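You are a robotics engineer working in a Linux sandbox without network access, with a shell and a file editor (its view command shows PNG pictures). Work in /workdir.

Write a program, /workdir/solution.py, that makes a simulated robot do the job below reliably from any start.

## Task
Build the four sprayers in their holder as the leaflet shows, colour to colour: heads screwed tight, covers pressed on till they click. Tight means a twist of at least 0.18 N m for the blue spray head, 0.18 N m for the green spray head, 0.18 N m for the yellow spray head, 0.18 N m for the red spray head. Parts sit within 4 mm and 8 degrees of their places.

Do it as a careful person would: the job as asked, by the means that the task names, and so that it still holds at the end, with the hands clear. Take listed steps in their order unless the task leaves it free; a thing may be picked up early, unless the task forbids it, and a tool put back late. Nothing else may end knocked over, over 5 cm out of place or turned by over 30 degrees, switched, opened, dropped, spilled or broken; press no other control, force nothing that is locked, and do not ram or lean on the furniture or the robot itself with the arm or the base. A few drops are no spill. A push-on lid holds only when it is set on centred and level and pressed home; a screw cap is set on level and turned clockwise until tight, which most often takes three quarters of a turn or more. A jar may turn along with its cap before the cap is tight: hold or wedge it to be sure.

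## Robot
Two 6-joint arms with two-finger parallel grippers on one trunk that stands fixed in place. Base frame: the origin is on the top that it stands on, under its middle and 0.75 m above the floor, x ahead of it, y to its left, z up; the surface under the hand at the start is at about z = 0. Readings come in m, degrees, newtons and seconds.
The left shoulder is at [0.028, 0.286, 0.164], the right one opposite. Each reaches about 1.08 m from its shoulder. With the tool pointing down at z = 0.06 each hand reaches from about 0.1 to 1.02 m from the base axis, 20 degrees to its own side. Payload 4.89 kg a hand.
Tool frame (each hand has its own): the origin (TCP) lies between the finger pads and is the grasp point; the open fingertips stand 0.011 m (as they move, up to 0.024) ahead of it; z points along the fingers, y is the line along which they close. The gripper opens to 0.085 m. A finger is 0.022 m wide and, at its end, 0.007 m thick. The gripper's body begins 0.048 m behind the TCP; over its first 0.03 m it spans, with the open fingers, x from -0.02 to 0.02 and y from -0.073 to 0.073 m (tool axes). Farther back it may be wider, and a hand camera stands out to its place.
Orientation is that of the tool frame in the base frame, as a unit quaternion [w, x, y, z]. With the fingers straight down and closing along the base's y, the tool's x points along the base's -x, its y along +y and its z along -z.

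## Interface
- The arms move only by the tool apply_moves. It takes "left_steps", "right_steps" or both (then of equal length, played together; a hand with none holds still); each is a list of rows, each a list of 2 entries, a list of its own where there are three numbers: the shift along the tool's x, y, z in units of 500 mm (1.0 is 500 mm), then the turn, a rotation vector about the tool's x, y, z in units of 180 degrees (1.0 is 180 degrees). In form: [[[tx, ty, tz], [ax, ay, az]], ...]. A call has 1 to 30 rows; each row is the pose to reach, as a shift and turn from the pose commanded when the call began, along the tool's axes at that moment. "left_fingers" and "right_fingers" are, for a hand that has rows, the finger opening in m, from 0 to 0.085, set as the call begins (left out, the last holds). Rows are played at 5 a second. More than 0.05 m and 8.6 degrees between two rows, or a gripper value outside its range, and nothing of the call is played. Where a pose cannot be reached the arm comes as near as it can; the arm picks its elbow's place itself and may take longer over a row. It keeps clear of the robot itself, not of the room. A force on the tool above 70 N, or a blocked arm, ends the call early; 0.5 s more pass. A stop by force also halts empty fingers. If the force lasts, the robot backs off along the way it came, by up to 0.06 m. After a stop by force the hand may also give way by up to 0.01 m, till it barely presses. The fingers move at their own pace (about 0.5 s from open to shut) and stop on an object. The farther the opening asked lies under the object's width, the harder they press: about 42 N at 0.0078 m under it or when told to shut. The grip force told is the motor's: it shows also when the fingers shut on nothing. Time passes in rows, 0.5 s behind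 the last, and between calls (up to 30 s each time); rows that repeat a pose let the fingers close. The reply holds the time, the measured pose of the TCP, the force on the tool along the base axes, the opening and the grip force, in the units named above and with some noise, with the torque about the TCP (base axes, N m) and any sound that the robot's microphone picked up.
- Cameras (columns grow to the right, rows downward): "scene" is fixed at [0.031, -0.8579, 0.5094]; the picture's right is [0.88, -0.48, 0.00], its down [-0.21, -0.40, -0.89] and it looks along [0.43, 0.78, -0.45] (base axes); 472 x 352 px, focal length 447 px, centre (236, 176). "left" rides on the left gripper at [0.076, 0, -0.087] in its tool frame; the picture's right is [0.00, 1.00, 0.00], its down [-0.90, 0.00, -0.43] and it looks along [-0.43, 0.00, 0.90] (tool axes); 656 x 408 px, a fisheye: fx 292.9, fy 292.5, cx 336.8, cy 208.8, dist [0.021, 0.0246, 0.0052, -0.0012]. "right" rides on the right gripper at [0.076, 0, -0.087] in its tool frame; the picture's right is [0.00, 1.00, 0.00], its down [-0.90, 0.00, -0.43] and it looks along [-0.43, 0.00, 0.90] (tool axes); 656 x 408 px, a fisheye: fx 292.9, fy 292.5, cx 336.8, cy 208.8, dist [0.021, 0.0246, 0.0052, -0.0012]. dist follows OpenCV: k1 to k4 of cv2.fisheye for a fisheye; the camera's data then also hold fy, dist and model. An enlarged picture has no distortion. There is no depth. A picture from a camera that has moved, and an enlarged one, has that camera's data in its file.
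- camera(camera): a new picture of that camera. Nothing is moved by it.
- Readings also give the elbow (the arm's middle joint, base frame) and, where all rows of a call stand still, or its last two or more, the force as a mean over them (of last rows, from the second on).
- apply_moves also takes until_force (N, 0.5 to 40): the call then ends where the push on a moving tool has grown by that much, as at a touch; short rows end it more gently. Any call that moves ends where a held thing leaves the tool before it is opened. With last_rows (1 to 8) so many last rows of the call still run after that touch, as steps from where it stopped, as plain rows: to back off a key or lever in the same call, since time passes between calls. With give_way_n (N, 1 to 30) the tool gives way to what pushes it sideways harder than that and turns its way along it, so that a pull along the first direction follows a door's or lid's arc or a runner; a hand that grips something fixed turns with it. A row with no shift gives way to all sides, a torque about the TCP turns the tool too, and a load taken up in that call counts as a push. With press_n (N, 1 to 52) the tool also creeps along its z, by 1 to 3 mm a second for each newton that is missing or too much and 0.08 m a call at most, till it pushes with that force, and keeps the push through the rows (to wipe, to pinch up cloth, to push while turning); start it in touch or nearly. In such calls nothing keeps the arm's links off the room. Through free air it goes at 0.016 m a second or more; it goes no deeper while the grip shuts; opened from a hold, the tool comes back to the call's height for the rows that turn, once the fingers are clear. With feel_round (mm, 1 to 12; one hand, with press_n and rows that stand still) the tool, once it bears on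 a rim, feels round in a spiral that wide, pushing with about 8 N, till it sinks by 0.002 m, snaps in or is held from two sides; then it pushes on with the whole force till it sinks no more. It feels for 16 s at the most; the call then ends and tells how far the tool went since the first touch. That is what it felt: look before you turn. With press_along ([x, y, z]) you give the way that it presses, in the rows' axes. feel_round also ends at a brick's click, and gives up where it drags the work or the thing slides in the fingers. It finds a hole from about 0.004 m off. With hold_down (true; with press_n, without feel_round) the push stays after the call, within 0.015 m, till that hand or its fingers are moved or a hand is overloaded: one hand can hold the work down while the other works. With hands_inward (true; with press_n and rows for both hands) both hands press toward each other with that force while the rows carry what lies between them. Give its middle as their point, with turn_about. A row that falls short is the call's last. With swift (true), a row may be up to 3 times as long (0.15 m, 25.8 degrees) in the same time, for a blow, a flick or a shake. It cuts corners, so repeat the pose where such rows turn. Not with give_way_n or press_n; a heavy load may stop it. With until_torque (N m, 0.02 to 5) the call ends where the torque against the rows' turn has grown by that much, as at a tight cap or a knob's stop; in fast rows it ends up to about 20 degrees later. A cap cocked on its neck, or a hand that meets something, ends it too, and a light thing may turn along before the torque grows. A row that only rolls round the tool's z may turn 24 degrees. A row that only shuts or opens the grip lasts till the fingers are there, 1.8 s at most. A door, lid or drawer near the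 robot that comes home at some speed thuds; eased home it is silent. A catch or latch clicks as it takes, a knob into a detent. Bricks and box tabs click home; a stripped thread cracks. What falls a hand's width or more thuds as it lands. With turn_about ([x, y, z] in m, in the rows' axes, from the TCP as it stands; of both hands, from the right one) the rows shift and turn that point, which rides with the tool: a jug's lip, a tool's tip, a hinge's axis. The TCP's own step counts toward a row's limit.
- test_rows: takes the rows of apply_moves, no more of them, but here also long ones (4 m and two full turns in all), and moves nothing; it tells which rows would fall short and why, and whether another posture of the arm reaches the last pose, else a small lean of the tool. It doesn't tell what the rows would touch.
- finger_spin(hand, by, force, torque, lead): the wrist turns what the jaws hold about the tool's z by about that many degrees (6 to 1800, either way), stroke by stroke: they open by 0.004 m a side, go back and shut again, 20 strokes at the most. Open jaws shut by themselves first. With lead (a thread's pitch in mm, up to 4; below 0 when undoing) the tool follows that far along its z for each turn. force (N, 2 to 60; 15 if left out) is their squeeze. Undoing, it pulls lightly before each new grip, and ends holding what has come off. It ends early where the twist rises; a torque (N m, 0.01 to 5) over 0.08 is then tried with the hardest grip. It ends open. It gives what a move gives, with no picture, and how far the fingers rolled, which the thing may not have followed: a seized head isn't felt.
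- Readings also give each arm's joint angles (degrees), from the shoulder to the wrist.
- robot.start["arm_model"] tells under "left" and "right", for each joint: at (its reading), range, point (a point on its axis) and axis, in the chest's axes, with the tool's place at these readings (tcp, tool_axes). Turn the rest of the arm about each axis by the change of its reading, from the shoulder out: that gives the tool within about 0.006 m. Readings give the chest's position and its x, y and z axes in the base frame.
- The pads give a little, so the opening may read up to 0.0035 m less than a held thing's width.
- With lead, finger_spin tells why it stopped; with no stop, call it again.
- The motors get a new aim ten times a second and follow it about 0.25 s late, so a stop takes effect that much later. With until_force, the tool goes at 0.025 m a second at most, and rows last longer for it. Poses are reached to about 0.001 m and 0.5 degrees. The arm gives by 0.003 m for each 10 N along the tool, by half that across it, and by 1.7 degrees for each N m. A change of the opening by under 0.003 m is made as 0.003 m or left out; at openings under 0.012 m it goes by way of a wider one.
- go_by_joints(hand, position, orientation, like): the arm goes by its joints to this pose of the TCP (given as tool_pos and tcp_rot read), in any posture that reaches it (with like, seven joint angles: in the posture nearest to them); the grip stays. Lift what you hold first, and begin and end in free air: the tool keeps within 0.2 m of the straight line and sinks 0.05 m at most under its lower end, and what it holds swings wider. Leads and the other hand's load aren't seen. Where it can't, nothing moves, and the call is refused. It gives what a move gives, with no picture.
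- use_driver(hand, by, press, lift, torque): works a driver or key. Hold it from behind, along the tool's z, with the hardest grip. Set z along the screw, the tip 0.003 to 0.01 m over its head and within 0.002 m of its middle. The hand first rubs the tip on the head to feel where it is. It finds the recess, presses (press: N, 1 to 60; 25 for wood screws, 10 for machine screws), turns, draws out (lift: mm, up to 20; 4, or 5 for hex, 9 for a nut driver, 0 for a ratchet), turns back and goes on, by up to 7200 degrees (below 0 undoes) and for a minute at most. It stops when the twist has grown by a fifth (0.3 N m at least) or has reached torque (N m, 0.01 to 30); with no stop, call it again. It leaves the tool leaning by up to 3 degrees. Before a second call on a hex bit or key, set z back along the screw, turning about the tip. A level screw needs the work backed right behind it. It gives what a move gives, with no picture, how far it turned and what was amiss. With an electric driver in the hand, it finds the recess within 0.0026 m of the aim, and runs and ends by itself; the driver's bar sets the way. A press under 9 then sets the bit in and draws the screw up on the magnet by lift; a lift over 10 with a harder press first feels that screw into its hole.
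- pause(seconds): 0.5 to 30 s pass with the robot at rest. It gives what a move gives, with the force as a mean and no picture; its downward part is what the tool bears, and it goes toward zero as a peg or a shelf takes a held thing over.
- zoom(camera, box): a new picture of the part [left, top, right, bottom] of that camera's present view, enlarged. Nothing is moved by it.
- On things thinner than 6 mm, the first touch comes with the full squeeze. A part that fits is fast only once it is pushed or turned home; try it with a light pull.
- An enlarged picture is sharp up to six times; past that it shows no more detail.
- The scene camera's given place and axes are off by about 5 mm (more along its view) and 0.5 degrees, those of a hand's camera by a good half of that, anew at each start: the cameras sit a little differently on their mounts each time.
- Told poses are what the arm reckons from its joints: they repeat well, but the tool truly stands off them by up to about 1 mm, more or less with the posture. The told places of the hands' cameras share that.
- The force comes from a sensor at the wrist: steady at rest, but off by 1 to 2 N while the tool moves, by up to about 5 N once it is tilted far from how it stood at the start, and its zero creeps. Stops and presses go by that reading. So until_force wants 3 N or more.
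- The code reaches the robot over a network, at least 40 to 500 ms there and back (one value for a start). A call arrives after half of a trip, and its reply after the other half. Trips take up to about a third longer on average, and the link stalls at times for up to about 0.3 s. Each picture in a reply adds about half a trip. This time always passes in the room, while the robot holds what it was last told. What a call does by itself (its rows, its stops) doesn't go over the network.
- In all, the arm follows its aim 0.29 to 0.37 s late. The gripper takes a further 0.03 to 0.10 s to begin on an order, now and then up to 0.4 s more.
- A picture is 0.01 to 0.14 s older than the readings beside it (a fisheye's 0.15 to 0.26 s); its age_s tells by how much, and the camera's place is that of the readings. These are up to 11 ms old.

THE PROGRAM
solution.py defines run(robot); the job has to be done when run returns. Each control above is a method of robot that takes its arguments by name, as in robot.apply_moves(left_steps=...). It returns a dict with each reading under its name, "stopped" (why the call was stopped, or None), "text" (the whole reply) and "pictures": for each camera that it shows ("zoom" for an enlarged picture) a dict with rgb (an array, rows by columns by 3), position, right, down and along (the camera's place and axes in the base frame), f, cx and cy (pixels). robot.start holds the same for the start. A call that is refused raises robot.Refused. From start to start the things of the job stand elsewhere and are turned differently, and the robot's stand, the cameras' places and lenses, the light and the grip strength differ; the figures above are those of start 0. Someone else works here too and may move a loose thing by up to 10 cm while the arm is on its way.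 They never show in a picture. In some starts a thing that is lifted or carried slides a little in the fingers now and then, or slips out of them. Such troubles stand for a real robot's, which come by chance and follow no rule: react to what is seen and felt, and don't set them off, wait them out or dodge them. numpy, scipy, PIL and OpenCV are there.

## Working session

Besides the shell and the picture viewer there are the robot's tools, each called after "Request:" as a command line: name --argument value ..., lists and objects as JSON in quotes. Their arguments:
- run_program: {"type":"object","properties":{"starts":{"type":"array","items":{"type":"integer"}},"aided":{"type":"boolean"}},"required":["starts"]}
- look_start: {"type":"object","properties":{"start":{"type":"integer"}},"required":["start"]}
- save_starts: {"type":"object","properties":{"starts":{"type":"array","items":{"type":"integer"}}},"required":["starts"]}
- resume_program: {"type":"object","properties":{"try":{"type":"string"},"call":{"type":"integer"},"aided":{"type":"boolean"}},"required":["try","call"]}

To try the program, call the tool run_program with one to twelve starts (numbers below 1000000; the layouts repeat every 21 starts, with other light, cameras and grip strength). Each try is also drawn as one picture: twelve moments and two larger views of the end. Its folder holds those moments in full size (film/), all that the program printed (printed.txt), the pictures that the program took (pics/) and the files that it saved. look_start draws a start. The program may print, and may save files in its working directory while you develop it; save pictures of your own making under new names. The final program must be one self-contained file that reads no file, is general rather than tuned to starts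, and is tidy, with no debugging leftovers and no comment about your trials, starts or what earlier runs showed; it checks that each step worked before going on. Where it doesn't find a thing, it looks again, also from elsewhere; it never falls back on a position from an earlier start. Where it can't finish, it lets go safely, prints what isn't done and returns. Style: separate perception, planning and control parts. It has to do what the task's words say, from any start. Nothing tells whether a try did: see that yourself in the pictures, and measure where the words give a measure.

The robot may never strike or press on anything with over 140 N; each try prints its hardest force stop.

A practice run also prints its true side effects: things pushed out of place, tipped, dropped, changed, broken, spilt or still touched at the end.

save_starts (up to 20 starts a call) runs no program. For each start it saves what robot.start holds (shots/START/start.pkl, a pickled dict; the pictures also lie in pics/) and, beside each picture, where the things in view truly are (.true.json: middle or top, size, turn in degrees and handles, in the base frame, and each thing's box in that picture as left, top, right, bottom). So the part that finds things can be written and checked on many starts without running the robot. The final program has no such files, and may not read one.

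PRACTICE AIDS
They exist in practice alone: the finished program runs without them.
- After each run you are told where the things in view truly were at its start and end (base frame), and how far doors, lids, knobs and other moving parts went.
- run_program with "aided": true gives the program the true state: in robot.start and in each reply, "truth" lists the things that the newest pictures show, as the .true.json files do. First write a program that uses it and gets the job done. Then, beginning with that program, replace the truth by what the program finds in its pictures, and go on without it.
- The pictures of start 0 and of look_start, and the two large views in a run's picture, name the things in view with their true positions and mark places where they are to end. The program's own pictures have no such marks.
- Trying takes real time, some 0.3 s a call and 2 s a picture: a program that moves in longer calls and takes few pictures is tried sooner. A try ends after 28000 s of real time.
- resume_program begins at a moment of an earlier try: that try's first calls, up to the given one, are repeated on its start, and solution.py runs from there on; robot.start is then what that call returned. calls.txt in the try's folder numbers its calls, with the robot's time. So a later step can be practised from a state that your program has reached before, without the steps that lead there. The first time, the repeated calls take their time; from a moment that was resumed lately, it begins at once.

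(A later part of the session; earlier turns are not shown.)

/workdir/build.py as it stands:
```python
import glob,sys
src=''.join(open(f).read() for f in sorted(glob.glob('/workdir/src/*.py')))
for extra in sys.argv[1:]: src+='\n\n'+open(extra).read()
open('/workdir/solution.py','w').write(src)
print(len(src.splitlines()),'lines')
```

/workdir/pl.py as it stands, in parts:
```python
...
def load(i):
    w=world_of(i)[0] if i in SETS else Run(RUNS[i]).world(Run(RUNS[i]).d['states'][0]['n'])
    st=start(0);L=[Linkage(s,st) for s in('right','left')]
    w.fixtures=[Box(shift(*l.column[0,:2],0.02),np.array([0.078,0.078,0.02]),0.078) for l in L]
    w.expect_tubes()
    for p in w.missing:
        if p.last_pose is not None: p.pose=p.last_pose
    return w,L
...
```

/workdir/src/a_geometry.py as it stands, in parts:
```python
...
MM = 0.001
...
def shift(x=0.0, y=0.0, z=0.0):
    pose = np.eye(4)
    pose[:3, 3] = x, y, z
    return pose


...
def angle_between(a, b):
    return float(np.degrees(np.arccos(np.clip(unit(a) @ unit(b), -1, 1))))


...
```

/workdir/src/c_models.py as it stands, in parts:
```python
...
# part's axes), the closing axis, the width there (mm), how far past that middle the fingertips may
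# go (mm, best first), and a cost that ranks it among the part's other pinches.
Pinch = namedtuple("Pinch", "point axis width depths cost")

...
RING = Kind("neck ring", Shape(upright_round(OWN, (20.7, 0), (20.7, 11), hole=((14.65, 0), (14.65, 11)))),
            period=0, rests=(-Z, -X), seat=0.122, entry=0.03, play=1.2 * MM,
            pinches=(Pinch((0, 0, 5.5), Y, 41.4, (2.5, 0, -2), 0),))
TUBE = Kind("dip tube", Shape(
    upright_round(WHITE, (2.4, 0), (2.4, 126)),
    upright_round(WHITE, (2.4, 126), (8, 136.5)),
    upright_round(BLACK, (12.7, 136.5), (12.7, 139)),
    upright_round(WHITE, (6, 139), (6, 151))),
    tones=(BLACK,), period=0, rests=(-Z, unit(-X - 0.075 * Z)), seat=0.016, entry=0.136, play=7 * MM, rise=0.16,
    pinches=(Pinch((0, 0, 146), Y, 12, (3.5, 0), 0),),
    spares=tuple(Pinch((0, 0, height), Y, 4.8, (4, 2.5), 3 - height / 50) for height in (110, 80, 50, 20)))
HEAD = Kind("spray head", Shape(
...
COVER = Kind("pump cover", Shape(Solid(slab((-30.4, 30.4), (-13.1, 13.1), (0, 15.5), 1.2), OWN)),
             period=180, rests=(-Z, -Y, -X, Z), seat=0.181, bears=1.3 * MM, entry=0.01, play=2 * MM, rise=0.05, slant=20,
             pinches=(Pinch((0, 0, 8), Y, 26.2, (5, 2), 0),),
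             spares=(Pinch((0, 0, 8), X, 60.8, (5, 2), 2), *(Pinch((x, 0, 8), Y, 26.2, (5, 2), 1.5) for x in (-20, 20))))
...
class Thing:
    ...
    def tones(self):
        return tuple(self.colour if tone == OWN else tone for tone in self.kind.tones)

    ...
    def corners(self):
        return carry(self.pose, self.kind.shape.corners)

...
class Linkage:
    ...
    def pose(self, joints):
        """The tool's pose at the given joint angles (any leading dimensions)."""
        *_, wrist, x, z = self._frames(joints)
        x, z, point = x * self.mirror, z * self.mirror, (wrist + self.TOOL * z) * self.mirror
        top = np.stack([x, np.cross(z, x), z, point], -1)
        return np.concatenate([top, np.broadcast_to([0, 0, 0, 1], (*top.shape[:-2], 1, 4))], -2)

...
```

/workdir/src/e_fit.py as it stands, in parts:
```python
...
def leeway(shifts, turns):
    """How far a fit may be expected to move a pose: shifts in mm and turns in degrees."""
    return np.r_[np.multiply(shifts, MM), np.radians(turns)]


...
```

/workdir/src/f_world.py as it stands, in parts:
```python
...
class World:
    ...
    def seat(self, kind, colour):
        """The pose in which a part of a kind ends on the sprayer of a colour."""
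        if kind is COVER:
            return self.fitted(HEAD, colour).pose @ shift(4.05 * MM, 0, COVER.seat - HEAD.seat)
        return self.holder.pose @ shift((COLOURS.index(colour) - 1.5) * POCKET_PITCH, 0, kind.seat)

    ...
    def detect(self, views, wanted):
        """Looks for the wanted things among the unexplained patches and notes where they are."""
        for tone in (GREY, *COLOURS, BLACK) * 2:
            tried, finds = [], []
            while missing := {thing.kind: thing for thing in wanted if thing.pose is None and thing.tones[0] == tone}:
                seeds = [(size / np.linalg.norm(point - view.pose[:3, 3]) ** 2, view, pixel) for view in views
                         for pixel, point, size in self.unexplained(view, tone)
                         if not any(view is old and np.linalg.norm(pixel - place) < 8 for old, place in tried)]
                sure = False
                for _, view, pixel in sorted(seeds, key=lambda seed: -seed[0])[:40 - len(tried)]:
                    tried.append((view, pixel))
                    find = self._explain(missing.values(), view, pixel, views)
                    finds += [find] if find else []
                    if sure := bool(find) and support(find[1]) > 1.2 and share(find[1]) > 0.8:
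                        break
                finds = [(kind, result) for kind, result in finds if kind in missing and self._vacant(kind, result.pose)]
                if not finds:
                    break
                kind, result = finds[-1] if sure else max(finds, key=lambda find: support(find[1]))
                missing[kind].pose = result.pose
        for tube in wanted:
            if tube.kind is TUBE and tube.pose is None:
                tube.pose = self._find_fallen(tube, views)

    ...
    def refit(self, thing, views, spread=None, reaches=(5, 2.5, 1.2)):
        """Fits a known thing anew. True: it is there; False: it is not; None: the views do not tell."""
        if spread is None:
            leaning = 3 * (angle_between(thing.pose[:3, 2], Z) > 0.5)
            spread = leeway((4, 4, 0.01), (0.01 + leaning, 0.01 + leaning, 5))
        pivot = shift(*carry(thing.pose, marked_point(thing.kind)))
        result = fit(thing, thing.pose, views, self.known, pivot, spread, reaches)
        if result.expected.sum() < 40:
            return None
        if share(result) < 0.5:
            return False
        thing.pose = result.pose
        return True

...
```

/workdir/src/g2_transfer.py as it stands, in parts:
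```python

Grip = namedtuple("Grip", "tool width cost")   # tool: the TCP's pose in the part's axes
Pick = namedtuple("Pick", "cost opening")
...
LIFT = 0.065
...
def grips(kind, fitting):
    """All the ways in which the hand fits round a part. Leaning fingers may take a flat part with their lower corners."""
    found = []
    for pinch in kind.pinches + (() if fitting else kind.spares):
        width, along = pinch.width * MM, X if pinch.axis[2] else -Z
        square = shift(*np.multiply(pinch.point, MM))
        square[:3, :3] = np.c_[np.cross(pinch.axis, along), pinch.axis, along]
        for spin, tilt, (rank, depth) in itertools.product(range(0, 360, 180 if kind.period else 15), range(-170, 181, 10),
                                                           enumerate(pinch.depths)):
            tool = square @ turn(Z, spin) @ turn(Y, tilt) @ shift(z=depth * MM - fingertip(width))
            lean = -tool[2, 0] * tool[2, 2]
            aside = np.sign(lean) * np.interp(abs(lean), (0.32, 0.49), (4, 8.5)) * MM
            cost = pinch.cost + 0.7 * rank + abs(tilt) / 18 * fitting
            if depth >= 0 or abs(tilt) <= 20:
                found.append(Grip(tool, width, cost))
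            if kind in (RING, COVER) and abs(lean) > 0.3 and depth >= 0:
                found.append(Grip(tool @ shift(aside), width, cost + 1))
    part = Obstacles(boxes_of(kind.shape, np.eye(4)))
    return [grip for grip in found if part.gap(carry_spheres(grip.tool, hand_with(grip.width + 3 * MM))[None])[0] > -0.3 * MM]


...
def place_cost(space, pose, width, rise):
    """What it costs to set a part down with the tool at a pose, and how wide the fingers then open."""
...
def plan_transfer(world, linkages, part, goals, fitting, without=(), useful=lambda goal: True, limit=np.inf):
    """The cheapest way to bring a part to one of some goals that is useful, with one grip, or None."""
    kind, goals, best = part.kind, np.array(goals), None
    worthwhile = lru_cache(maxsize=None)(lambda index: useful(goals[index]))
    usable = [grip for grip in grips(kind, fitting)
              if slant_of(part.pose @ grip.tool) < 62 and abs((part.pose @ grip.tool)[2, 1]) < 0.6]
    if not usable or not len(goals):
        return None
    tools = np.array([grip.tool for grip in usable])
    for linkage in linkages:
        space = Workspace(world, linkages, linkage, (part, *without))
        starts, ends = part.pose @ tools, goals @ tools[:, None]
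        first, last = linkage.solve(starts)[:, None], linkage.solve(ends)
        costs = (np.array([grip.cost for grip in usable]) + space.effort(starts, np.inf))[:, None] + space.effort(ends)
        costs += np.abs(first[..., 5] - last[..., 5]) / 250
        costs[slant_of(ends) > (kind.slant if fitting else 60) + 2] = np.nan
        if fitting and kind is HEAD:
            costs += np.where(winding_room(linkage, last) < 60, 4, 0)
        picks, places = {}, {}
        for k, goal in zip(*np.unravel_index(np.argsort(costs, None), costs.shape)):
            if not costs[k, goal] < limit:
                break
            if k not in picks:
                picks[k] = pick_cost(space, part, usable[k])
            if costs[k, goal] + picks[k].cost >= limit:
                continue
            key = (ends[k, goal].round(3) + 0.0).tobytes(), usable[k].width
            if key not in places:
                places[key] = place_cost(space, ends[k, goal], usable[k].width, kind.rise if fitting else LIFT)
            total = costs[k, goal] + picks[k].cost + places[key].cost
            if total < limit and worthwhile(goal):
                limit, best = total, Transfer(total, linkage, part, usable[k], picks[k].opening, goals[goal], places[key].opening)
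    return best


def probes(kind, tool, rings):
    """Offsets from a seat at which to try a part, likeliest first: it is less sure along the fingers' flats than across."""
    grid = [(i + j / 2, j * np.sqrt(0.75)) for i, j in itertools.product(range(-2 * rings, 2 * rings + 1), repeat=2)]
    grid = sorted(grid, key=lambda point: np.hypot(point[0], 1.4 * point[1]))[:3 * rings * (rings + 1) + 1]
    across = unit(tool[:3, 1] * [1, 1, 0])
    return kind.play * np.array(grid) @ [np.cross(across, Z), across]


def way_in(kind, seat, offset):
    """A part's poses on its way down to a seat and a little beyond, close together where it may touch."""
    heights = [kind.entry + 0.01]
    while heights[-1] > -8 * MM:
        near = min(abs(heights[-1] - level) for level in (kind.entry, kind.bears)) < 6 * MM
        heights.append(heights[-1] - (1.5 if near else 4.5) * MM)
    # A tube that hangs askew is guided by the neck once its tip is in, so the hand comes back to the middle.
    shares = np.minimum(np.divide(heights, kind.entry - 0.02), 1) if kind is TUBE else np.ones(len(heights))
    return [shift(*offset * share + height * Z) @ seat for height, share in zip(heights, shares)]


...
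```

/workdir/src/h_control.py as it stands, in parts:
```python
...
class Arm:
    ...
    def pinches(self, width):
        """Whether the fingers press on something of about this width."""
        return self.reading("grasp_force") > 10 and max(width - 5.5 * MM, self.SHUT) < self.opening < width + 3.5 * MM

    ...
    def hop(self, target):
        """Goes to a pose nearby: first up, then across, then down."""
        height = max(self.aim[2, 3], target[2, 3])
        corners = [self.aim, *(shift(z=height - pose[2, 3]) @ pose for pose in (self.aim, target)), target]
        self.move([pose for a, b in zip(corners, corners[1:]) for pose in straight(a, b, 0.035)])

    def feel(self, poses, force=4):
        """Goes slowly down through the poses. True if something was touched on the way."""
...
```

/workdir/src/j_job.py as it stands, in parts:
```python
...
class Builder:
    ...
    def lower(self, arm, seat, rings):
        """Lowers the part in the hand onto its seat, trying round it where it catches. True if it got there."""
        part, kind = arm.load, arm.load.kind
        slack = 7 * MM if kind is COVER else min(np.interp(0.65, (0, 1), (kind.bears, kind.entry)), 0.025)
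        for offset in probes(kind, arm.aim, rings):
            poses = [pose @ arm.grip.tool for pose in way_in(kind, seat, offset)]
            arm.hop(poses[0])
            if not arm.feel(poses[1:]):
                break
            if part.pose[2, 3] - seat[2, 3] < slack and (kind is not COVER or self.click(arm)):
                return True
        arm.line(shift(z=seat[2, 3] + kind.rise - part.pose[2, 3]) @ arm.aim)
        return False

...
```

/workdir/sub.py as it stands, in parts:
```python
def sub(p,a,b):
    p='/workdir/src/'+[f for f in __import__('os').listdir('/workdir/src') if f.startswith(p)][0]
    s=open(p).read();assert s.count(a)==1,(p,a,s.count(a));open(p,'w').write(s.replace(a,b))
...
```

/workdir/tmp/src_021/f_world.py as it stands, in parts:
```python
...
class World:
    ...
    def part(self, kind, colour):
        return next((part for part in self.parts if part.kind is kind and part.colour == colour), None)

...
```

```bash
cd /workdir && cat exp/debug.py exp/drop.py rv.py pl.py dp.py dbg.py sub.py; ls; ls runs | tail -12
```

```text
# ---- development hooks (not part of the program)
import pickle as _pk, time as _tm, traceback as _tb
_LOG=open('log.txt','w');_S={'n':0,'cell':None,'truth':{},'views':[]}
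def _log(*a): print(*a,file=_LOG,flush=True)
def _f(v,k=1000,d=1): return '['+' '.join('%.*f'%(d,x*k) for x in np.ravel(v))+']'
_call=Link.call
class _Cut(BaseException): pass
def _c(self,control,**kw):
    if _S['n']>globals().get('MAXCALLS',1100) or _tm.process_time()>globals().get('MAXCPU',600): raise _Cut()
    r=_call(self,control,**kw);_S['n']+=1;_S['fresh']=r.get('truth',[])
    if control!='zoom':
        s='left' if 'left_steps' in kw else 'right' if 'right_steps' in kw else _S.get('side','left');_S['side']=s;R=self.readings
        q=Rotation.from_quat(np.roll(R[s+'_tcp_rot'],-1)).as_matrix()
        _log('  #%d t%.0f'%(_S['n'],R['time_s']),s[0],len(kw.get(s+'_steps',[])),' '.join('%s=%.3g'%(k.split('_')[-1],v) for k,v in kw.items() if 'steps' not in k),_f(R[s+'_tool_pos']),'yaw %.1f'%np.degrees(np.arctan2(-q[0,1],q[1,1])),'F',_f(R[s+'_force'],1),'Tz %.2f'%R[s+'_ft_torque'][2],'w %.1f %.0f'%(R[s+'_gripper_width']*1000,R[s+'_grasp_force']),'q %.0f'%R[s+'_joint angles'][6],(r['stopped'] or '').split(';')[0].replace('stopped in ','').replace('the force on the tool changed by as much as was asked','touch')[:120],r.get('heard',''),' '.join('NOTE '+l[:200] for l in r['text'].split('\n') if not l.startswith(('left','right','chest','time_s','stopped','heard','truth','head pan','stops so far'))))
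    else: _log('  #%d zoom'%_S['n'],kw['camera'])
    return r
Link.call=_c
_mv=Arm.move
def _m(self,poses,fingers=None):
    _mv(self,poses,fingers);d,a=separation(self.pose,poses[-1])
    if d>0.0018 or a>1: _log('     off by',_f(self.pose[:3,3]-poses[-1][:3,3]),'%.1f deg'%a)
Arm.move=_m
def _true(thing,pose):
    c=carry(pose,thing.kind.shape.centre)
    x=[t for t in _S.get('fresh',[]) if t['name'].split()[-1]==thing.kind.name.split()[-1] and (thing.kind is TUBE or t['name'].startswith(thing.colour))]
    if not x: return ''
    t=min(x,key=lambda t:np.linalg.norm(c-t['centre']))
    return 'ERR %s yaw %.1f tilt %.1f/%d'%(_f(c-t['centre']),wrapped(heading(pose)-t['yaw'],thing.kind.period) if thing.kind.period else 0,angle_between(pose[:3,2],Z),t['tilt'])
_fit=fit;_S['quiet']=0
def fit(thing,pose,views,others,pivot,spread,reaches):
    r=_fit(thing,pose,views,others,pivot,spread,reaches)
    if not _S['quiet']:
        m=shift(*marked_point(thing.kind));d=inverse(pivot)@r.pose@inverse(pose)@pivot
        _log('     fit',thing,'%d/%d'%(r.agreed.sum(),r.expected.sum()),'moved',_f(d[:3,3]),_f(rotation_vector(d),1),_true(thing,r.pose))
        _S['fits'].append((_S['n'],thing.kind.name,thing.colour,pose,r.pose,pivot,spread,reaches,[(o.kind.name,o.colour,o.pose) for o in others if o is not thing and o.pose is not None]))
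    return r
_S['fits']=[]
_det=World.detect
def _d(self,views,wanted):
    _S['quiet']+=1;wanted=list(wanted);_det(self,views,wanted);_S['quiet']-=1
    _log('   detect',len(views),'views:',', '.join('%s %s'%(t,'MISSING' if t.pose is None else _f(t.centre,d=0)+' t%.0f'%angle_between(t.pose[:3,2],Z)) for t in wanted))
World.detect=_d
_srch=Cell.search
def _s(self,part):
    _S['watch']=part;_S['seen']=None;n=_S['n']
    try: _srch(self,part)
    finally:
        _S['watch']=None;t=_S['seen']
        _log('-- searched',part,'calls',_S['n']-n,'NOT FOUND' if part.pose is None else 'at %s tilt %.0f'%(_f(part.centre,d=0),angle_between(part.pose[:3,2],Z)),'FITTED'*part.fitted,'| true',t and '%s tilt %d'%(_f(t['centre'],d=0),t['tilt']))
Cell.search=_s
_look=Cell.look
def _l(self,arm,points,field=40):
    v=_look(self,arm,points,field);p=_S.get('watch')
    for t in _S['fresh'] if p else ():
        if t['name'].split()[-1]==p.kind.name.split()[-1] and (t['tilt']>15 if p.kind is TUBE else t['name'].startswith(p.colour)): _S['seen']=t
    _S['views'].append((_S['n'],arm.side,v.told,v.focal,v.middle,np.concatenate([[*a.linkage.column,*a.spheres] for a in self.arms]).astype(np.float32),cv2.imencode('.png',v.rgb[:,:,::-1])[1] if _KEEP else None,arm.pose))
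    return v
_KEEP=False
Cell.look=_l
def _state(b):
    w=b.world;return dict(n=_S['n'],scene=w.fixtures[-1].pose[:3,3],wall=w.wall,things=[(t.pose,t.colour,t.fitted,t.last_pose) for t in (w.holder,w.rack,w.stand,w.leaflet,*w.parts)],lens=[(a.lens.correction,a.lens.table) for a in b.cell.arms])
_S['states']=[]
def _dump(): _pk.dump({k:_S[k] for k in('states','fits','views')},open('debug.pkl','wb'))
_adv=Builder.advance
def _a(self,kind):
    _S['states'].append(_state(self));_log('== advance',kind.name,self.pending(kind),'after call',_S['n'],'cpu %.0f'%_tm.process_time())
    try: return _adv(self,kind)
    except Trouble as t: _log('!! TROUBLE',t);raise
Builder.advance=_a
_pick=Builder.pick
def _p(self,arm,T):
    _log('-- pick',T.part,_f(T.part.centre,d=0),T.linkage.side,'cost %.1f slant %.0f w %.0f open %.0f release %.0f'%(T.cost,slant_of(T.part.pose@T.grip.tool),T.grip.width*1000,T.opening*1000,T.release*1000),'to',_f(T.goal[:3,3]))
    return _pick(self,arm,T)
Builder.pick=_p
_screw=Builder.screw
def _sc(self,arm,start,opening):
    p=_screw(self,arm,start,opening);_log('-- screwed',arm.load,'heading %.1f'%heading(p),'Tz %.2f'%arm.reading('ft_torque')[2]);return p
Builder.screw=_sc
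_low=Builder.lower
def _lo(self,arm,seat,rings):
    n=_S['n'];part=arm.load;ok=_low(self,arm,seat,rings)
    _log('-- lowered',part,ok,'calls',_S['n']-n,'at',_f(part.pose[:3,3]-seat[:3,3]),'seat',_f(seat[:3,3]-self.world.seat(part.kind,min(COLOURS,key=lambda c:np.linalg.norm((self.world.seat(RING,c)-seat)[:2,3])))[:3,3]));return ok
Builder.lower=_lo
_fih=fit_in_hand
def fit_in_hand(part,tool,view):
    p0=part.pose;p=_fih(part,tool,view);pv=tool@shift(z=0.018)
    if p is not None: d=inverse(pv)@p@inverse(p0)@pv;_log('     inhand',part,_f(d[:3,3]),_f(rotation_vector(d),1),'close %.2f'%closeness(part,p,view))
    return p
_gu=Builder.give_up
def _g(self,colours,reason): _log('!! GIVE UP',colours,reason);_gu(self,colours,reason)
Builder.give_up=_g
_run=run
def run(robot):
    if 'STATE' in globals():
        st=_pk.loads(STATE);_S['n']=st['n']
        robot.start['pictures']['scene']={'position':st['scene']}
        def sv(self):
            w=self.world;w.wall=st['wall'];self.unseen=[]
            for t,x in zip((w.holder,w.rack,w.stand,w.leaflet,*w.parts),st['things']): t.pose,t.colour,t.fitted,t.last_pose=x
            for a,x in zip(self.arms,st['lens']): a.lens.correction,a.lens.table=x
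        Cell.survey=sv
    try: _run(robot)
    except _Cut: _log('!! CUT');print('CUT')
    except Exception: _log(_tb.format_exc());print(_tb.format_exc()[-700:])
    finally: _dump();print('calls',_S['n'],'cpu %.0f'%_tm.process_time())
# ---- drops parts on purpose (development only)
MAXCALLS=1400;MAXCPU=900
_D={'rows':None,'done':set(),'rng':None,'watch':None}
PDROP={BOTTLE:0.25,RING:0.6,TUBE:0.55,HEAD:0.7,COVER:0.7}
_pk0=Builder.pick
def _pk1(self,arm,T):
    _pk0(self,arm,T)
    if _D['rng'] is None: _D['rng']=np.random.default_rng(int(arm.link.readings['time_s']*1000))
    if id(T.part) not in _D['done']:
        _D['done'].add(id(T.part))
        if _D['rng'].random()<PDROP[T.part.kind]: _D['rows']=_D['rng'].random()
Builder.pick=_pk1
_mv0=Arm.move
def _mv1(self,poses,fingers=None):
    if self.load is None or _D['rows'] is None: return _mv0(self,poses,fingers)
    k=max(1,int(_D['rows']*(len(poses)-2)));_D['rows']=None;part=self.load
    _mv0(self,poses[:k]);self.load=None;z=part.corners[:,2].min();w=self.opening
    self.play(poses[k:k+3] or [self.aim],min(w+0.008,0.085));self.play([self.aim]*2,0.0)
    _log('-- DROP',part,'from',_f(part.centre,d=0),'height %.0f'%(z*1000),self.link.sounds[-30:],'w %.0f'%(self.opening*1000))
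    part.forget();raise Mishap(f"the {part} was dropped")
Arm.move=_mv1
_s0=Cell.search
def _s1(self,part):
    _s0(self,part);t=_S['seen']
    if globals().get('FLIP',True) and part.kind is COVER and part.pose is not None and t and (t['tilt']>135)!=(part.pose[2,2]<-0.7) and abs(part.pose[2,2])>0.7:
        part.pose=part.pose@shift(z=2*COVER.shape.centre[2])@turn(X,180);_log('-- flipped by truth')
Cell.search=_s1
from dev import *
KINDS={k.name:k for k in (HOLDER,RACK,STAND,LEAFLET,*STEPS)}
class Run:
    def __init__(s,name):
        s.dir='/workdir/runs/'+name;s.d=pickle.load(open(s.dir+'/debug.pkl','rb'));s.meta={v[0]:v for v in s.d['views']}
        s.lens={};s.files=dict(zip(s.meta,sorted(glob.glob(s.dir+'/pics/*_zoom.png'),key=lambda p:int(os.path.basename(p).split('_')[0]))))
        for side,(c,t) in zip(('right','left','scene'),s.d['states'][0]['lens']):
            s.lens[side]=Lens();s.lens[side].correction,s.lens[side].table=c,t
    def view(s,n):
        _,side,told,focal,middle,spheres,_,tool=s.meta[n]
        rgb=cv2.imread(s.files[n])[:,:,::-1]
        v=View(dict(rgb=rgb,f=focal[0],fy=focal[1],cx=middle[0],cy=middle[1],position=told[:3,3],right=told[:3,0],down=told[:3,1],along=told[:3,2]),s.lens[side],spheres.astype(float));v.tool=tool;v.n=n
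        return v
    def state(s,n): return [x for x in s.d['states'] if x['n']<=n][-1]
    def world(s,n):
        w=World();st=s.state(n);w.wall=st['wall']
        for t,x in zip((w.holder,w.rack,w.stand,w.leaflet,*w.parts),st['things']): t.pose,t.colour,t.fitted,t.last_seen=x[:4]
        return w
from rv import *
from tools import start
from multiprocessing import Pool
RUNS={int(r.split('start')[1]):os.path.basename(r) for r in sorted(glob.glob('/workdir/runs/03[39]_*'))}
def load(i):
    w=world_of(i)[0] if i in SETS else Run(RUNS[i]).world(Run(RUNS[i]).d['states'][0]['n'])
    st=start(0);L=[Linkage(s,st) for s in('right','left')]
    w.fixtures=[Box(shift(*l.column[0,:2],0.02),np.array([0.078,0.078,0.02]),0.078) for l in L]
    w.expect_tubes()
    for p in w.missing:
        if p.last_pose is not None: p.pose=p.last_pose
    return w,L
def seats_of(w,kind,c):
    seat=w.seat(kind,c);return twins(kind,seat@turn(Z,809) if kind is HEAD else seat)
def tasks(w,kind): return [(p,c,seats_of(w,kind,c)) for c in COLOURS[::-1] if not w.fitted(kind,c) for p in w.loose if p.kind is kind and (kind is TUBE or p.colour==c)]
def do(w,T,c):
    T.part.pose=T.goal
    if c: T.part.pose=w.seat(T.part.kind,c);T.part.fitted=True;T.part.colour=c
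def say(T,c): return f'{"" if c else "DOWN "}{T.part.colour[:1]}:{T.linkage.side[0]} {T.cost:.1f} s{slant_of(T.part.pose@T.grip.tool):.0f}/{slant_of(T.goal@T.grip.tool):.0f} w{T.grip.width*1000:.0f}+{(T.opening-T.grip.width)*1000:.0f}'
def one(i):
    w,L=load(i);out=[f'== {i}']
    for kind in STEPS:
        row=[];t=time.process_time()
        for n in range(12):
            ts=tasks(w,kind)
            if not ts: break
            plan=plan_next(w,L,ts)
            if not plan: row.append('NONE');plan=Transfer(99,L[0],ts[0][0],Grip(np.eye(4),0,0),0,ts[0][2][0],0),ts[0][1]
            if plan[0].cost>3 or not plan[1]: row.append(say(*plan))
            do(w,*plan)
        if row: out.append('  '+kind.name[-5:]+' '+' | '.join(row)+' (%.0fs)'%(time.process_time()-t))
    return '\n'.join(out)
if __name__=='__main__':
    with Pool(2) as p:
        for r in p.imap(one,[int(a) for a in sys.argv[1:]] or sorted({*SETS,*RUNS})): print(r,flush=True)
from pl import *
def trial(a):
    i,kind,seed=a;kind=STEPS[kind];rng=np.random.default_rng(seed);w,L=load(i);nth=rng.integers(4)
    for k in STEPS:
        for n,c in enumerate(COLOURS[::-1]):
            p=[p for p in w.parts if p.kind is k and not p.fitted and p.colour in(c,'')][0]
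            if (k,n)==(kind,nth): break
            p.pose=w.seat(k,c);p.fitted=True;p.colour=c
        else: continue
        break
    a,b=p.centre[:2],w.seat(kind,c)[:2,3];ob=Obstacles(scenery(w,(p,)))
    rests=list(kind.rests[kind is TUBE:])
    for _ in range(300):
        s=a+(b-a)*rng.uniform()+rng.normal(0,0.05,2);k=rng.integers(len(rests))
        lv=level_under(np.r_[s,0],w.known);p.pose=shift(*s)@resting(kind.shape,rests[k],rng.uniform(0,360),lv)
        S=carry_spheres(shift(z=0.001)@p.pose,skin(kind))*[1,1,1,0]
        if ob.gap(S[None])[0]>0.0003 and not (lv>0.03 and abs(wrapped((inverse(w.holder.pose)@np.r_[s,0,1])[0],POCKET_PITCH))>0.03): break
    out=f'{i} {seed} {p} rest {k} at {(p.centre*1000).round()} rel {(carry(inverse(w.holder.pose),p.centre)*1000).round()}';row=[];t=time.process_time();ok=False
    for n in range(6):
        plan=plan_next(w,L,[(p,c,seats_of(w,kind,c))])
        if not plan: row.append('NONE');break
        row.append(say(*plan));do(w,*plan)
        if plan[1]: ok=True;break
    return ok,out+' '+' | '.join(row)+' (%.0fs)'%(time.process_time()-t)
if __name__=='__main__':
    kind,n=int(sys.argv[1]),int(sys.argv[2]);LAY=sorted({*SETS,*RUNS});tot=0
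    with Pool(2) as p:
        for ok,r in p.imap(trial,[(LAY[s%len(LAY)],kind,s) for s in range(n)]):
            tot+=ok
            if not ok or len(sys.argv)>3: print('OK ' if ok else 'BAD',r,flush=True)
    print(tot,'of',n)
from rv import *
import dev,collections
from tools import start
def setup(i,kind,c):
    w,_=world_of(i);st=start(i);L=[Linkage(s,st) for s in('right','left')]
    w.fixtures=[Box(shift(*l.column[0,:2],0.02),np.array([0.078,0.078,0.02]),0.078) for l in L]
    for k in STEPS:
        for cc in COLOURS[::-1]:
            p=[p for p in w.parts if p.kind is k and not p.fitted and p.colour in(cc,'')][0];seat=w.seat(k,cc)
            if (k,cc)==(kind,c): return w,L,p,twins(kind,seat@turn(Z,809) if kind is HEAD else seat)
            p.pose=seat;p.fitted=True;p.colour=cc
def why(w,L,p,goals=None):
    for l in L:
        sp=Workspace(w,L,l,(p,));C=collections.Counter();best=[]
        for g in grips(p.kind,False):
            pose=p.pose@g.tool
            if slant_of(pose)>62 or abs(pose[2,1])>0.5: continue
            if not np.isfinite(l.solve(pose)[0]): C['ik']+=1;continue
            a=sp.along(run_of(pose,way_out(p,pose)),hand_with(min(g.width+0.007,0.085)),-FAR);b=sp.along(run_of(pose,LIFT*Z),hand_with(g.width),-FAR);cr=sp.crowding(pose)
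            k='table' if underside(pose,hand_with(g.width))<0.0015 else 'ikrun' if np.isinf(a) or np.isinf(b) else 'coming' if a<LEAST_GAP else 'leaving' if b<LEAST_GAP else 'crowd' if np.isinf(cr) else 'ok%.0f'%(g.width*1000)
            C[k]+=1;best.append((round(min(a,b)*1000,1),k,round(slant_of(pose))))
        print(' pick',l.side,dict(C),sorted(best)[-3:])
        if goals is not None:
            C=collections.Counter()
            for g in grips(p.kind,False):
                for goal in goals:
                    e=goal@g.tool
                    if slant_of(e)>p.kind.slant+2 or g.width>0.05: continue
                    C['ik' if not np.isfinite(l.solve(e)[0]) else 'crowd' if np.isinf(sp.crowding(e)) else 'gap' if np.isinf(place_cost(sp,e,g.width,p.kind.rise).cost) else 'ok']+=1
            print(' place',l.side,dict(C))
if __name__=='__main__':
  for a in ((2,HEAD,'red'),(7,COVER,'red'),(14,RING,'yellow')):
    w,L,p,s=setup(*a);print(a[0],p,p.centre,'tilt',angle_between(p.pose[:3,2],Z),'wall',w.wall,'holder',w.holder.pose[:2,3],[l.column for l in L]);why(w,L,p,s)
def sub(p,a,b):
    p='/workdir/src/'+[f for f in __import__('os').listdir('/workdir/src') if f.startswith(p)][0]
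    s=open(p).read();assert s.count(a)==1,(p,a,s.count(a));open(p,'w').write(s.replace(a,b))
def block(p,a,b,new):
    p='/workdir/src/'+[f for f in __import__('os').listdir('/workdir/src') if f.startswith(p)][0]
    s=open(p).read();i=s.index(a);j=s.index(b,i) if b else len(s);open(p,'w').write(s[:i]+new+s[j:])
build.py
dbg.py
dev.py
dp.py
ev.py
exp
fr.py
kin0.py
lo.py
log.txt
m.png
m_holder.py
pics
pl.py
runs
rv.py
sc.py
shots
solution.py
src
start0
sub.py
sv.py
t.py
t2.py
tmp
tools.py
039_start7
039_start9
040_start7
041_start0
042_start28
042_start34
042_start35
042_start36
042_start37
042_start38
042_start39
042_start40
```

```bash
cd /workdir && python build.py exp/debug.py >/dev/null; grep -hE -A12 "^-- pick.*tube.* w 5 " runs/042_*/log.txt | grep -E "^-- |TROUBLE|=0 " | cut -c1-170 | head -30; cat dev.py | head -40
```

```text
-- pick dip tube [425 -233 8] left cost 2.3 slant 5 w 5 open 25 release 25 to [102.4 -205.2 2.5]
  #485 t955 l 1 fingers=0 [433.1 -230.8 29.4] yaw 80.5 F [-0.7 0.7 0.7] Tz -0.02 w 4.8 36 q 132   
-- pick dip tube [308 217 11] right cost 2.1 slant 15 w 5 open 25 release 25 to [537.6 -274.8 2.5]
-- pick dip tube [354 251 20] left cost 9.8 slant 48 w 5 open 18 release 25 to [322.4 545.2 2.5]
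!! TROUBLE the fingers met something on their way to the dip tube
-- pick dip tube [353 251 25] right cost 4.2 slant 4 w 5 open 25 release 25 to [545.2 -497.6 2.5]
-- pick dip tube [353 250 22] right cost 4.8 slant 16 w 5 open 25 release 25 to [545.2 -497.6 2.5]
-- pick dip tube [358 246 24] right cost 5.8 slant 10 w 5 open 25 release 25 to [545.2 -497.6 2.5]
-- pick dip tube [500 -340 8] right cost 1.4 slant 4 w 5 open 25 release 25 to [480.0 -535.3 2.5]
  #578 t1247 r 1 fingers=0 [484.7 -312.2 31.7] yaw -60.2 F [-0.4 -0.2 0.2] Tz -0.01 w 4.9 27 q 55   NOTE hardest press of base, trunk or arm so far: 79 N
!! TROUBLE the right arm was stopped: stopped in row 5 (right hand): the arm was blocked (upper arm on something outside); the commanded pose is now the measured one
-- pick dip tube [501 -341 10] right cost 1.4 slant 3 w 5 open 25 release 25 to [480.0 -535.3 2.5]
!! TROUBLE the dip tube is no longer where it was
-- pick dip tube [501 -342 9] right cost 1.4 slant 4 w 5 open 25 release 25 to [480.0 -535.3 2.5]
!! TROUBLE the dip tube is no longer where it was
-- pick dip tube [501 -342 9] right cost 1.4 slant 4 w 5 open 25 release 25 to [480.0 -535.3 2.5]
  #646 t1375 r 1 fingers=0 [485.8 -311.6 30.9] yaw 119.9 F [0.0 -0.4 -0.7] Tz 0.00 w 4.9 27 q -125   NOTE hardest press of base, trunk or arm so far: 83 N
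-- pick dip tube [500 -340 8] right cost 1.4 slant 4 w 5 open 25 release 25 to [462.4 -274.8 2.5]
!! TROUBLE the dip tube is no longer where it was
-- pick dip tube [484 -163 8] left cost 1.8 slant 5 w 5 open 25 release 25 to [122.4 -305.2 2.5]
  #272 t613 l 1 fingers=0 [482.2 -159.2 31.7] yaw -106.8 F [-1.0 -0.1 1.5] Tz 0.00 w 4.4 31 q -63   
-- pick dip tube [399 225 9] right cost 3.4 slant 16 w 5 open 25 release 25 to [344.7 -500.0 2.5]
-- pick dip tube [99 -135 8] left cost 1.1 slant 4 w 5 open 25 release 25 to [262.4 -274.8 2.5]
  #433 t976 l 1 fingers=0 [109.2 -165.2 30.0] yaw -70.6 F [0.0 0.5 0.5] Tz 0.01 w 4.8 27 q 2   
import glob,os,json,pickle,sys,time
for _f in sorted(glob.glob('/workdir/src/*.py')): exec(compile(open(_f).read(),_f,'exec'))
from tools import montage,loadpic,P,plane_view
np.set_printoptions(precision=4,suppress=True,linewidth=200)
def table_of(rgb):
    l=log_colour(rgb).reshape(-1,3);d=l[:,0]-l[:,2];k=(l[:,1]>np.percentile(l[:,1],45))&(d<0.6)
    k&=d>np.percentile(d[k],40)
    return np.median(l[k],0)
def draw(view,outs,pose,scale=1,im=None):
    im=cv2.resize(view.rgb,None,fx=scale,fy=scale,interpolation=cv2.INTER_CUBIC) if im is None else im
    for o in outs:
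        px=view.project(carry(pose,o.points))
        for p,t,f in zip(px,o.target,o.found):
            c=lambda a:tuple(((a+0.5)*scale*16-8).astype(int).tolist())
            cv2.circle(im,c(p),16,(255,0,255) if f else (255,255,255),-1,cv2.LINE_AA,4)
            if f: cv2.line(im,c(p),c(t),(0,255,255),1,cv2.LINE_AA,4)
    return im
def pv(v,o,u,w,ur,vr,res,**k):
    p=dict(rgb=v.rgb,position=v.pose[:3,3],right=v.pose[:3,0],down=v.pose[:3,1],along=v.pose[:3,2],f=v.focal[0],cx=v.middle[0],cy=v.middle[1])
    return plane_view(p,o,u,w,ur,vr,res,**k)
def survey(i):
    f=glob.glob(f'/workdir/runs/0[12][09]_start{i}/shots.pkl')[0];shots=pickle.load(open(f,'rb'))
    lens={s:Lens() for s in('left','right')};views={s:[View(p,lens[s],sp) for k,p,sp in shots if k==s] for s in lens};hs=[]
    for s in('right','left'):
        lens[s].table=table_colour(views[s]);h=Thing(HOLDER,pose=spot_holder(views[s]));calibrate(lens[s],views[s],h);hs.append(h)
    return views['right']+views['left'],hs[0]
def truth(i):
    pts={}
    for f in glob.glob(f'/workdir/shots/{i}/pics/*.true.json'):
        for t in json.load(open(f))['things']: pts[(t['name'],tuple(np.round(t['centre'],2)))]=t
    return list(pts.values())
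SETS=[0,1,2,3,4,7,8,9,13,14,19]
def world_of(i,fresh=False):
    f=f'/workdir/tmp/world{i}.pkl'
    w=World()
    if not fresh and os.path.exists(f):
        d=pickle.load(open(f,'rb'));w.wall=d['wall']
        for t,p in zip((w.holder,w.rack,w.stand,w.leaflet,*w.parts),d['poses']): t.pose=p
        return w,None
    views,w.holder=survey(i);w.find_leaflet(views);w.find_wall(views);w.detect(views,[w.stand,w.rack,*w.parts])
```

```bash
cd /workdir && for s in 34 38 40 28 35 36 37 39; do echo == $s; grep -E "^-- (DROP|searched)|GIVE UP" runs/042_start$s/log.txt | grep -E "tube|GIVE" | cut -c1-170 | head -12; done
```

```text
== 34
-- searched dip tube calls 4 at [216 -230 83] tilt 0  | true None
-- DROP dip tube from [422 -131 120] height 45 thud w 0
-- searched dip tube calls 8 at [490 -139 8] tilt 86  | true [490 -140 8] tilt 86
!! GIVE UP ['blue'] no hand can get at its dip tube
== 38
-- DROP dip tube from [383 -161 252] height 176 thud, thud w 0
-- searched dip tube calls 4 at [484 -163 8] tilt 85  | true [484 -161 8] tilt 86
-- DROP dip tube from [363 -361 150] height 75 thud w 0
-- searched dip tube calls 4 at [322 -377 9] tilt 85  | true [484 -161 8] tilt 86
-- searched dip tube calls 5 at [163 -241 8] tilt 86  | true [164 -240 8] tilt 86
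!! GIVE UP ['blue'] no hand can get at its dip tube
!! GIVE UP ['green'] no hand can get at its spray head
== 40
-- DROP dip tube from [190 -190 137] height 62 thud w 0
-- searched dip tube calls 8 at [152 -206 8] tilt 85  | true [151 -206 8] tilt 86
-- searched dip tube calls 5 at [169 -205 8] tilt 85  | true [169 -205 8] tilt 86
-- searched dip tube calls 7 at [144 -167 8] tilt 85  | true [143 -168 8] tilt 86
-- DROP dip tube from [402 132 252] height 176 thud, thud w 0
-- searched dip tube calls 4 at [416 96 8] tilt 85  | true [416 95 8] tilt 86
-- searched dip tube calls 4 at [416 94 8] tilt 85  | true [416 94 8] tilt 86
-- searched dip tube calls 4 at [393 151 9] tilt 86  | true [393 150 8] tilt 86
-- DROP dip tube from [412 117 220] height 145 thud w 0
-- searched dip tube calls 58 NOT FOUND  | true [393 150 8] tilt 86
-- searched dip tube calls 6 at [112 -145 9] tilt 86  | true [393 150 8] tilt 86
-- searched dip tube calls 5 at [100 -136 8] tilt 86  | true [393 150 8] tilt 86
== 28
-- searched dip tube calls 5 at [216 -331 83] tilt 0  | true None
!! GIVE UP ['blue'] its bottle is nowhere to be seen
-- DROP dip tube from [260 -223 252] height 177 thud w 0
-- searched dip tube calls 21 at [76 -254 9] tilt 85  | true [76 -254 8] tilt 86
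-- searched dip tube calls 4 at [42 -210 8] tilt 85  | true [43 -210 8] tilt 86
-- searched dip tube calls 5 at [33 -191 8] tilt 85  | true [34 -192 8] tilt 86
-- searched dip tube calls 5 at [5 -185 9] tilt 85  | true [5 -185 8] tilt 86
-- DROP dip tube from [432 -275 141] height 66  w 0
-- searched dip tube calls 4 at [425 -233 8] tilt 85  | true [425 -232 8] tilt 86
-- DROP dip tube from [395 -218 121] height 45  w 0
-- searched dip tube calls 5 at [304 -347 8] tilt 86  | true [425 -232 8] tilt 86
-- searched dip tube calls 4 at [132 -140 8] tilt 85  | true [133 -139 8] tilt 86
== 35
-- searched dip tube calls 4 at [297 -519 8] tilt 85  | true [297 -519 8] tilt 86
== 36
-- searched dip tube calls 53 NOT FOUND  | true None
-- DROP dip tube from [395 35 121] height 45  w 0
-- searched dip tube calls 61 NOT FOUND  | true [390 -1 8] tilt 86
-- searched dip tube calls 6 at [390 -1 7] tilt 86  | true [390 -1 8] tilt 86
-- searched dip tube calls 5 at [392 18 7] tilt 86  | true [391 17 8] tilt 86
-- searched dip tube calls 5 at [344 69 7] tilt 86  | true [344 68 8] tilt 86
-- DROP dip tube from [343 134 82] height 50  w 0
-- searched dip tube calls 5 at [333 122 8] tilt 85  | true [334 122 8] tilt 86
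-- searched dip tube calls 5 at [323 169 8] tilt 85  | true [324 168 8] tilt 86
-- searched dip tube calls 5 at [321 187 8] tilt 85  | true [321 187 8] tilt 86
-- searched dip tube calls 4 at [321 187 8] tilt 85  | true [321 187 8] tilt 86
-- searched dip tube calls 4 at [308 217 11] tilt 93  | true [307 217 12] tilt 89
== 37
== 39
-- DROP dip tube from [401 201 252] height 176 thud, thud w 0
-- searched dip tube calls 8 at [399 225 9] tilt 86  | true [400 224 12] tilt 82
```

```bash
cd /workdir && cat > t.py <<'EOF'
from sub import *
sub('c_','''# go (mm, best first), and a cost that ranks it among the part's other pinches.
Pinch = namedtuple("Pinch", "point axis width depths cost")''','''# go (mm, best first), a cost that ranks it among the part's other pinches, and how far short of the
# seat the fingers have to stop (mm), so that the part slides the rest of the way by itself.
Pinch = namedtuple("Pinch", "point axis width depths cost short", defaults=(0,))''')
sub('c_','''    pinches=(Pinch((0, 0, 146), Y, 12, (3.5, 0), 0),),
    spares=tuple(Pinch((0, 0, height), Y, 4.8, (4, 2.5), 3 - height / 50) for height in (110, 80, 50, 20)))''','''    pinches=(Pinch((0, 0, 146), Y, 12, (3.5,), 0), Pinch((0, 0, 108), Y, 4.8, (6, 2.5, 0), 1, 50),
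             Pinch((0, 0, 80), Y, 4.8, (6, 2.5, 0), 2.5, 78)),
    spares=(Pinch((0, 0, 50), Y, 4.8, (4, 2), 3), Pinch((0, 0, 20), Y, 4.8, (4, 2), 3.5)))''')
sub('g2','''Grip = namedtuple("Grip", "tool width cost")   # tool''','''Grip = namedtuple("Grip", "tool width cost short")   # tool''')
sub('g2','''            cost = pinch.cost + 0.7 * rank + abs(tilt) / 18 * fitting
            if depth >= 0 or abs(tilt) <= 20:
                found.append(Grip(tool, width, cost))
            if kind in (RING, COVER) and abs(lean) > 0.3 and depth >= 0:
                found.append(Grip(tool @ shift(aside), width, cost + 1))''','''            grip = Grip(tool, width, pinch.cost + 0.7 * rank + abs(tilt) / 18 * fitting, pinch.short * MM * fitting)
            if depth >= 0 or abs(tilt) <= 20:
                found.append(grip)
            if kind in (RING, COVER) and abs(lean) > 0.3 and depth >= 0:
                found.append(grip._replace(tool=tool @ shift(aside), cost=grip.cost + 1))''')
sub('g2','''        starts, ends = part.pose @ tools, goals @ tools[:, None]
''','''        starts, ends = part.pose @ tools, shorts[:, None] @ goals @ tools[:, None]
''')
sub('g2','''    tools = np.array([grip.tool for grip in usable])
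''','''    tools, shorts = np.array([grip.tool for grip in usable]), np.array([shift(z=grip.short) for grip in usable])
''')
sub('g2','''            key = (ends[k, goal].round(3) + 0.0).tobytes(), usable[k].width
            if key not in places:
                places[key] = place_cost(space, ends[k, goal], usable[k].width, kind.rise if fitting else LIFT)''','''            passage = np.ptp(kind.shape.corners[:, 1]) if usable[k].short else usable[k].width
            key = (ends[k, goal].round(3) + 0.0).tobytes(), passage
            if key not in places:
                places[key] = place_cost(space, ends[k, goal], passage, kind.rise - usable[k].short if fitting else LIFT)''')
sub('g2','''def way_in(kind, seat, offset):
    """A part's poses on its way down to a seat and a little beyond, close together where it may touch."""
    heights = [kind.entry + 0.01]
    while heights[-1] > -8 * MM:''','''def way_in(kind, seat, offset, end):
    """A part's poses on its way down to a height over its seat, close together where it may touch."""
    heights = [kind.entry + 0.01]
    while heights[-1] > end:''')
sub('j_','''        part, kind = arm.load, arm.load.kind
        slack = 7 * MM if kind is COVER else min(np.interp(0.65, (0, 1), (kind.bears, kind.entry)), 0.025)
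        for offset in probes(kind, arm.aim, rings):
            poses = [pose @ arm.grip.tool for pose in way_in(kind, seat, offset)]
            arm.hop(poses[0])
            if not arm.feel(poses[1:]):
                break
            if part.pose[2, 3] - seat[2, 3] < slack and''','''        part, kind, short = arm.load, arm.load.kind, arm.grip.short
        slack = 7 * MM if kind is COVER else min(np.interp(0.65, (0, 1), (kind.bears, kind.entry)), 0.025)
        for offset in probes(kind, arm.aim, rings):
            poses = [pose @ arm.grip.tool for pose in way_in(kind, seat, offset, short or -8 * MM)]
            arm.hop(poses[0])
            if not arm.feel(poses[1:]) and not short:
                break
            if part.pose[2, 3] - seat[2, 3] < short + slack and''')
sub('f_','''            leaning = 3 * (angle_between(thing.pose[:3, 2], Z) > 0.5)
            spread = leeway((4, 4, 0.01), (0.01 + leaning, 0.01 + leaning, 5))''','''            leaning = 3 * (angle_between(thing.pose[:3, 2], Z) > 0.5)
            spread = leeway((4, 4, 0.01), 0.01 + np.array([leaning, leaning, 5]) * (thing.kind is not TUBE))''')
sub('f_','''{thing.kind: thing for thing in wanted if thing.pose is None and thing.tones[0] == tone}''','''{thing.kind: thing for thing in wanted[::-1] if thing.pose is None and thing.tones[0] == tone}''')
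sub('f_','''"""Looks for the wanted things among the unexplained patches and notes where they are."""''','''"""Looks for the wanted things among the unexplained patches, the first ones first, and notes where they are."""''')
EOF
python t.py && sed -i 's/Grip(np.eye(4),0,0)/Grip(np.eye(4),0,0,0)/' pl.py && export OMP_NUM_THREADS=1 && time python dp.py 2 42 v | cut -c1-170
```

```text
OK  0 0 dip tube rest 0 at [ 274. -399.   16.] rel [330. -71.  16.] DOWN :l 6.5 s6/6 w5+20 | :l 7.8 s26/60 w5+20 (6s)
OK  1 1 dip tube rest 0 at [ 470. -346.    8.] rel [277. 125.   8.] DOWN :l 3.4 s4/4 w5+20 | :l 8.8 s29/60 w5+20 (3s)
OK  2 2 dip tube rest 0 at [ 317. -361.   16.] rel [290. -27.  16.] DOWN :l 2.4 s6/6 w5+20 | :l 8.0 s26/60 w5+20 (4s)
OK  3 3 dip tube rest 0 at [ 359. -246.    8.] rel [226.  65.   8.] :l 9.2 s26/60 w5+20 (0s)
OK  4 4 dip tube rest 0 at [ 457. -109.    8.] rel [ 91. 111.   8.] :r 9.2 s38/60 w5+20 (0s)
OK  5 5 dip tube rest 0 at [343. -64.  47.] rel [-6. -1. 47.] :l 7.1 s57/30 w12+20 (1s)
OK  6 6 dip tube rest 0 at [ 458. -269.    8.] rel [200. 112.   8.] DOWN :r 1.6 s4/4 w5+20 | :r 7.9 s26/60 w5+20 (1s)
OK  7 7 dip tube rest 0 at [351. -91.   8.] rel [71. 55.  8.] DOWN :l 9.0 s30/30 w5+7 | :l 8.5 s26/60 w5+20 (6s)
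OK  8 8 dip tube rest 0 at [ 333. -144.   47.] rel [123. -13.  47.] DOWN :l 8.3 s38/38 w5+13 | :l 8.1 s26/60 w5+20 (12s)
OK  9 9 dip tube rest 0 at [321. -93.  47.] rel [ 21. -24.  47.] DOWN :l 10.0 s16/16 w5+7 | :l 9.4 s38/60 w5+20 (14s)
OK  10 10 dip tube rest 0 at [ 351. -268.   47.] rel [199.   6.  47.] :r 9.3 s36/50 w5+20 (1s)
OK  11 11 dip tube rest 0 at [ 272. -375.   16.] rel [303. -23.  16.] DOWN :r 9.4 s30/56 w12+20 | DOWN :l 7.0 s14/14 w5+13 | :l 7.9 s26/60 w5+20 (31s)
OK  12 12 dip tube rest 0 at [ 362. -312.   16.] rel [293.  67.  16.] DOWN :r 4.2 s30/30 w5+20 | :l 9.3 s29/60 w5+20 (3s)
OK  13 13 dip tube rest 0 at [317. 220.  47.] rel [-139.   22.   47.] DOWN :r 8.0 s14/14 w5+20 | :l 7.8 s26/60 w5+20 (11s)
OK  14 14 dip tube rest 0 at [ 217. -473.    8.] rel [ 404. -129.    8.] :l 9.6 s29/60 w5+20 (0s)
OK  15 15 dip tube rest 0 at [168.  24.   8.] rel [-43. -77.   8.] :r 8.1 s38/50 w5+20 (0s)
OK  19 16 dip tube rest 0 at [ 429. -191.   16.] rel [321.  84.  16.] :l 7.7 s36/50 w5+20 (0s)
OK  0 17 dip tube rest 0 at [ 366. -384.   16.] rel [315.  21.  16.] :r 8.2 s38/50 w5+20 (0s)
OK  1 18 dip tube rest 0 at [351. -84.  47.] rel [14.  7. 47.] :r 9.3 s36/50 w5+20 (1s)
OK  2 19 dip tube rest 0 at [ 390. -290.    8.] rel [220.  46.   8.] DOWN :l 3.4 s4/4 w5+20 | DOWN :l 1.5 s4/4 w5+20 | :l 7.8 s26/60 w5+20 (3s)
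OK  3 20 dip tube rest 0 at [ 302. -341.   16.] rel [321.   8.  16.] DOWN :l 5.3 s16/16 w5+20 | :r 6.6 s56/30 w12+20 (7s)
OK  4 21 dip tube rest 0 at [ 308. -132.   47.] rel [114. -38.  47.] :l 7.2 s36/50 w5+20 (0s)
OK  5 22 dip tube rest 0 at [ 273. -316.    8.] rel [246. -72.   8.] DOWN :l 2.4 s4/4 w5+20 | :l 8.2 s36/50 w5+20 (2s)
OK  6 23 dip tube rest 0 at [ 352. -382.   16.] rel [312.   6.  16.] :r 9.2 s56/30 w12+20 (1s)
OK  7 24 dip tube rest 0 at [ 383. -107.    8.] rel [87. 87.  8.] :l 8.1 s36/50 w5+20 (0s)
OK  8 25 dip tube rest 0 at [ 376. -445.    8.] rel [425.  31.   8.] :l 8.7 s29/60 w5+20 (0s)
OK  9 26 dip tube rest 0 at [262.  28.   8.] rel [-100.  -83.    8.] :l 8.5 s38/50 w5+20 (0s)
OK  10 27 dip tube rest 0 at [ 200. -280.    8.] rel [ 212. -146.    8.] :l 8.7 s29/60 w5+20 (0s)
OK  11 28 dip tube rest 0 at [282. -85.  47.] rel [ 13. -12.  47.] :l 6.9 s57/30 w12+20 (0s)
OK  12 29 dip tube rest 0 at [ 321. -260.    8.] rel [240.  26.   8.] DOWN :l 3.8 s4/4 w5+20 | :l 8.7 s26/60 w5+20 (2s)
OK  13 30 dip tube rest 0 at [ 263. -124.   47.] rel [205. -32.  47.] :l 7.4 s36/50 w5+20 (0s)
OK  14 31 dip tube rest 0 at [ 429. -404.    8.] rel [335.  83.   8.] DOWN :r 5.5 s4/4 w5+20 | :r 8.2 s38/50 w5+20 (2s)
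OK  15 32 dip tube rest 0 at [328. 156.   8.] rel [-175.   84.    8.] :r 10.2 s29/60 w5+13 (30s)
OK  19 33 dip tube rest 0 at [269.  12.   8.] rel [118. -76.   8.] DOWN :r 4.1 s4/4 w5+20 | :l 8.3 s38/50 w5+20 (2s)
OK  0 34 dip tube rest 0 at [ 237. -404.    8.] rel [ 335. -108.    8.] :r 9.7 s38/50 w5+20 (0s)
OK  1 35 dip tube rest 0 at [ 360. -276.   47.] rel [207.  15.  47.] DOWN :l 3.9 s6/6 w5+20 | :r 7.1 s56/30 w12+20 (11s)
OK  2 36 dip tube rest 0 at [ 421. -181.    8.] rel [111.  76.   8.] DOWN :l 4.5 s16/16 w5+13 | :r 7.0 s56/30 w12+20 (17s)
OK  3 37 dip tube rest 0 at [ 202. -201.    8.] rel [181. -92.   8.] :l 8.6 s29/60 w5+20 (0s)
OK  4 38 dip tube rest 0 at [ 293. -247.    8.] rel [229. -53.   8.] DOWN :l 3.4 s4/4 w5+20 | :l 7.8 s26/60 w5+20 (3s)
OK  5 39 dip tube rest 0 at [ 350. -167.   47.] rel [97.  5. 47.] DOWN :r 10.0 s38/38 w5+13 | :r 8.0 s38/50 w5+20 (13s)
BAD 6 40 dip tube rest 0 at [325.  26.  47.] rel [-96. -20.  47.] NONE (25s)
OK  7 41 dip tube rest 0 at [308. -44.  47.] rel [24. 12. 47.] :r 7.0 s57/30 w12+20 (0s)
41 of 42
real	1m56.629s
user	3m36.115s
sys	0m0.799s
```

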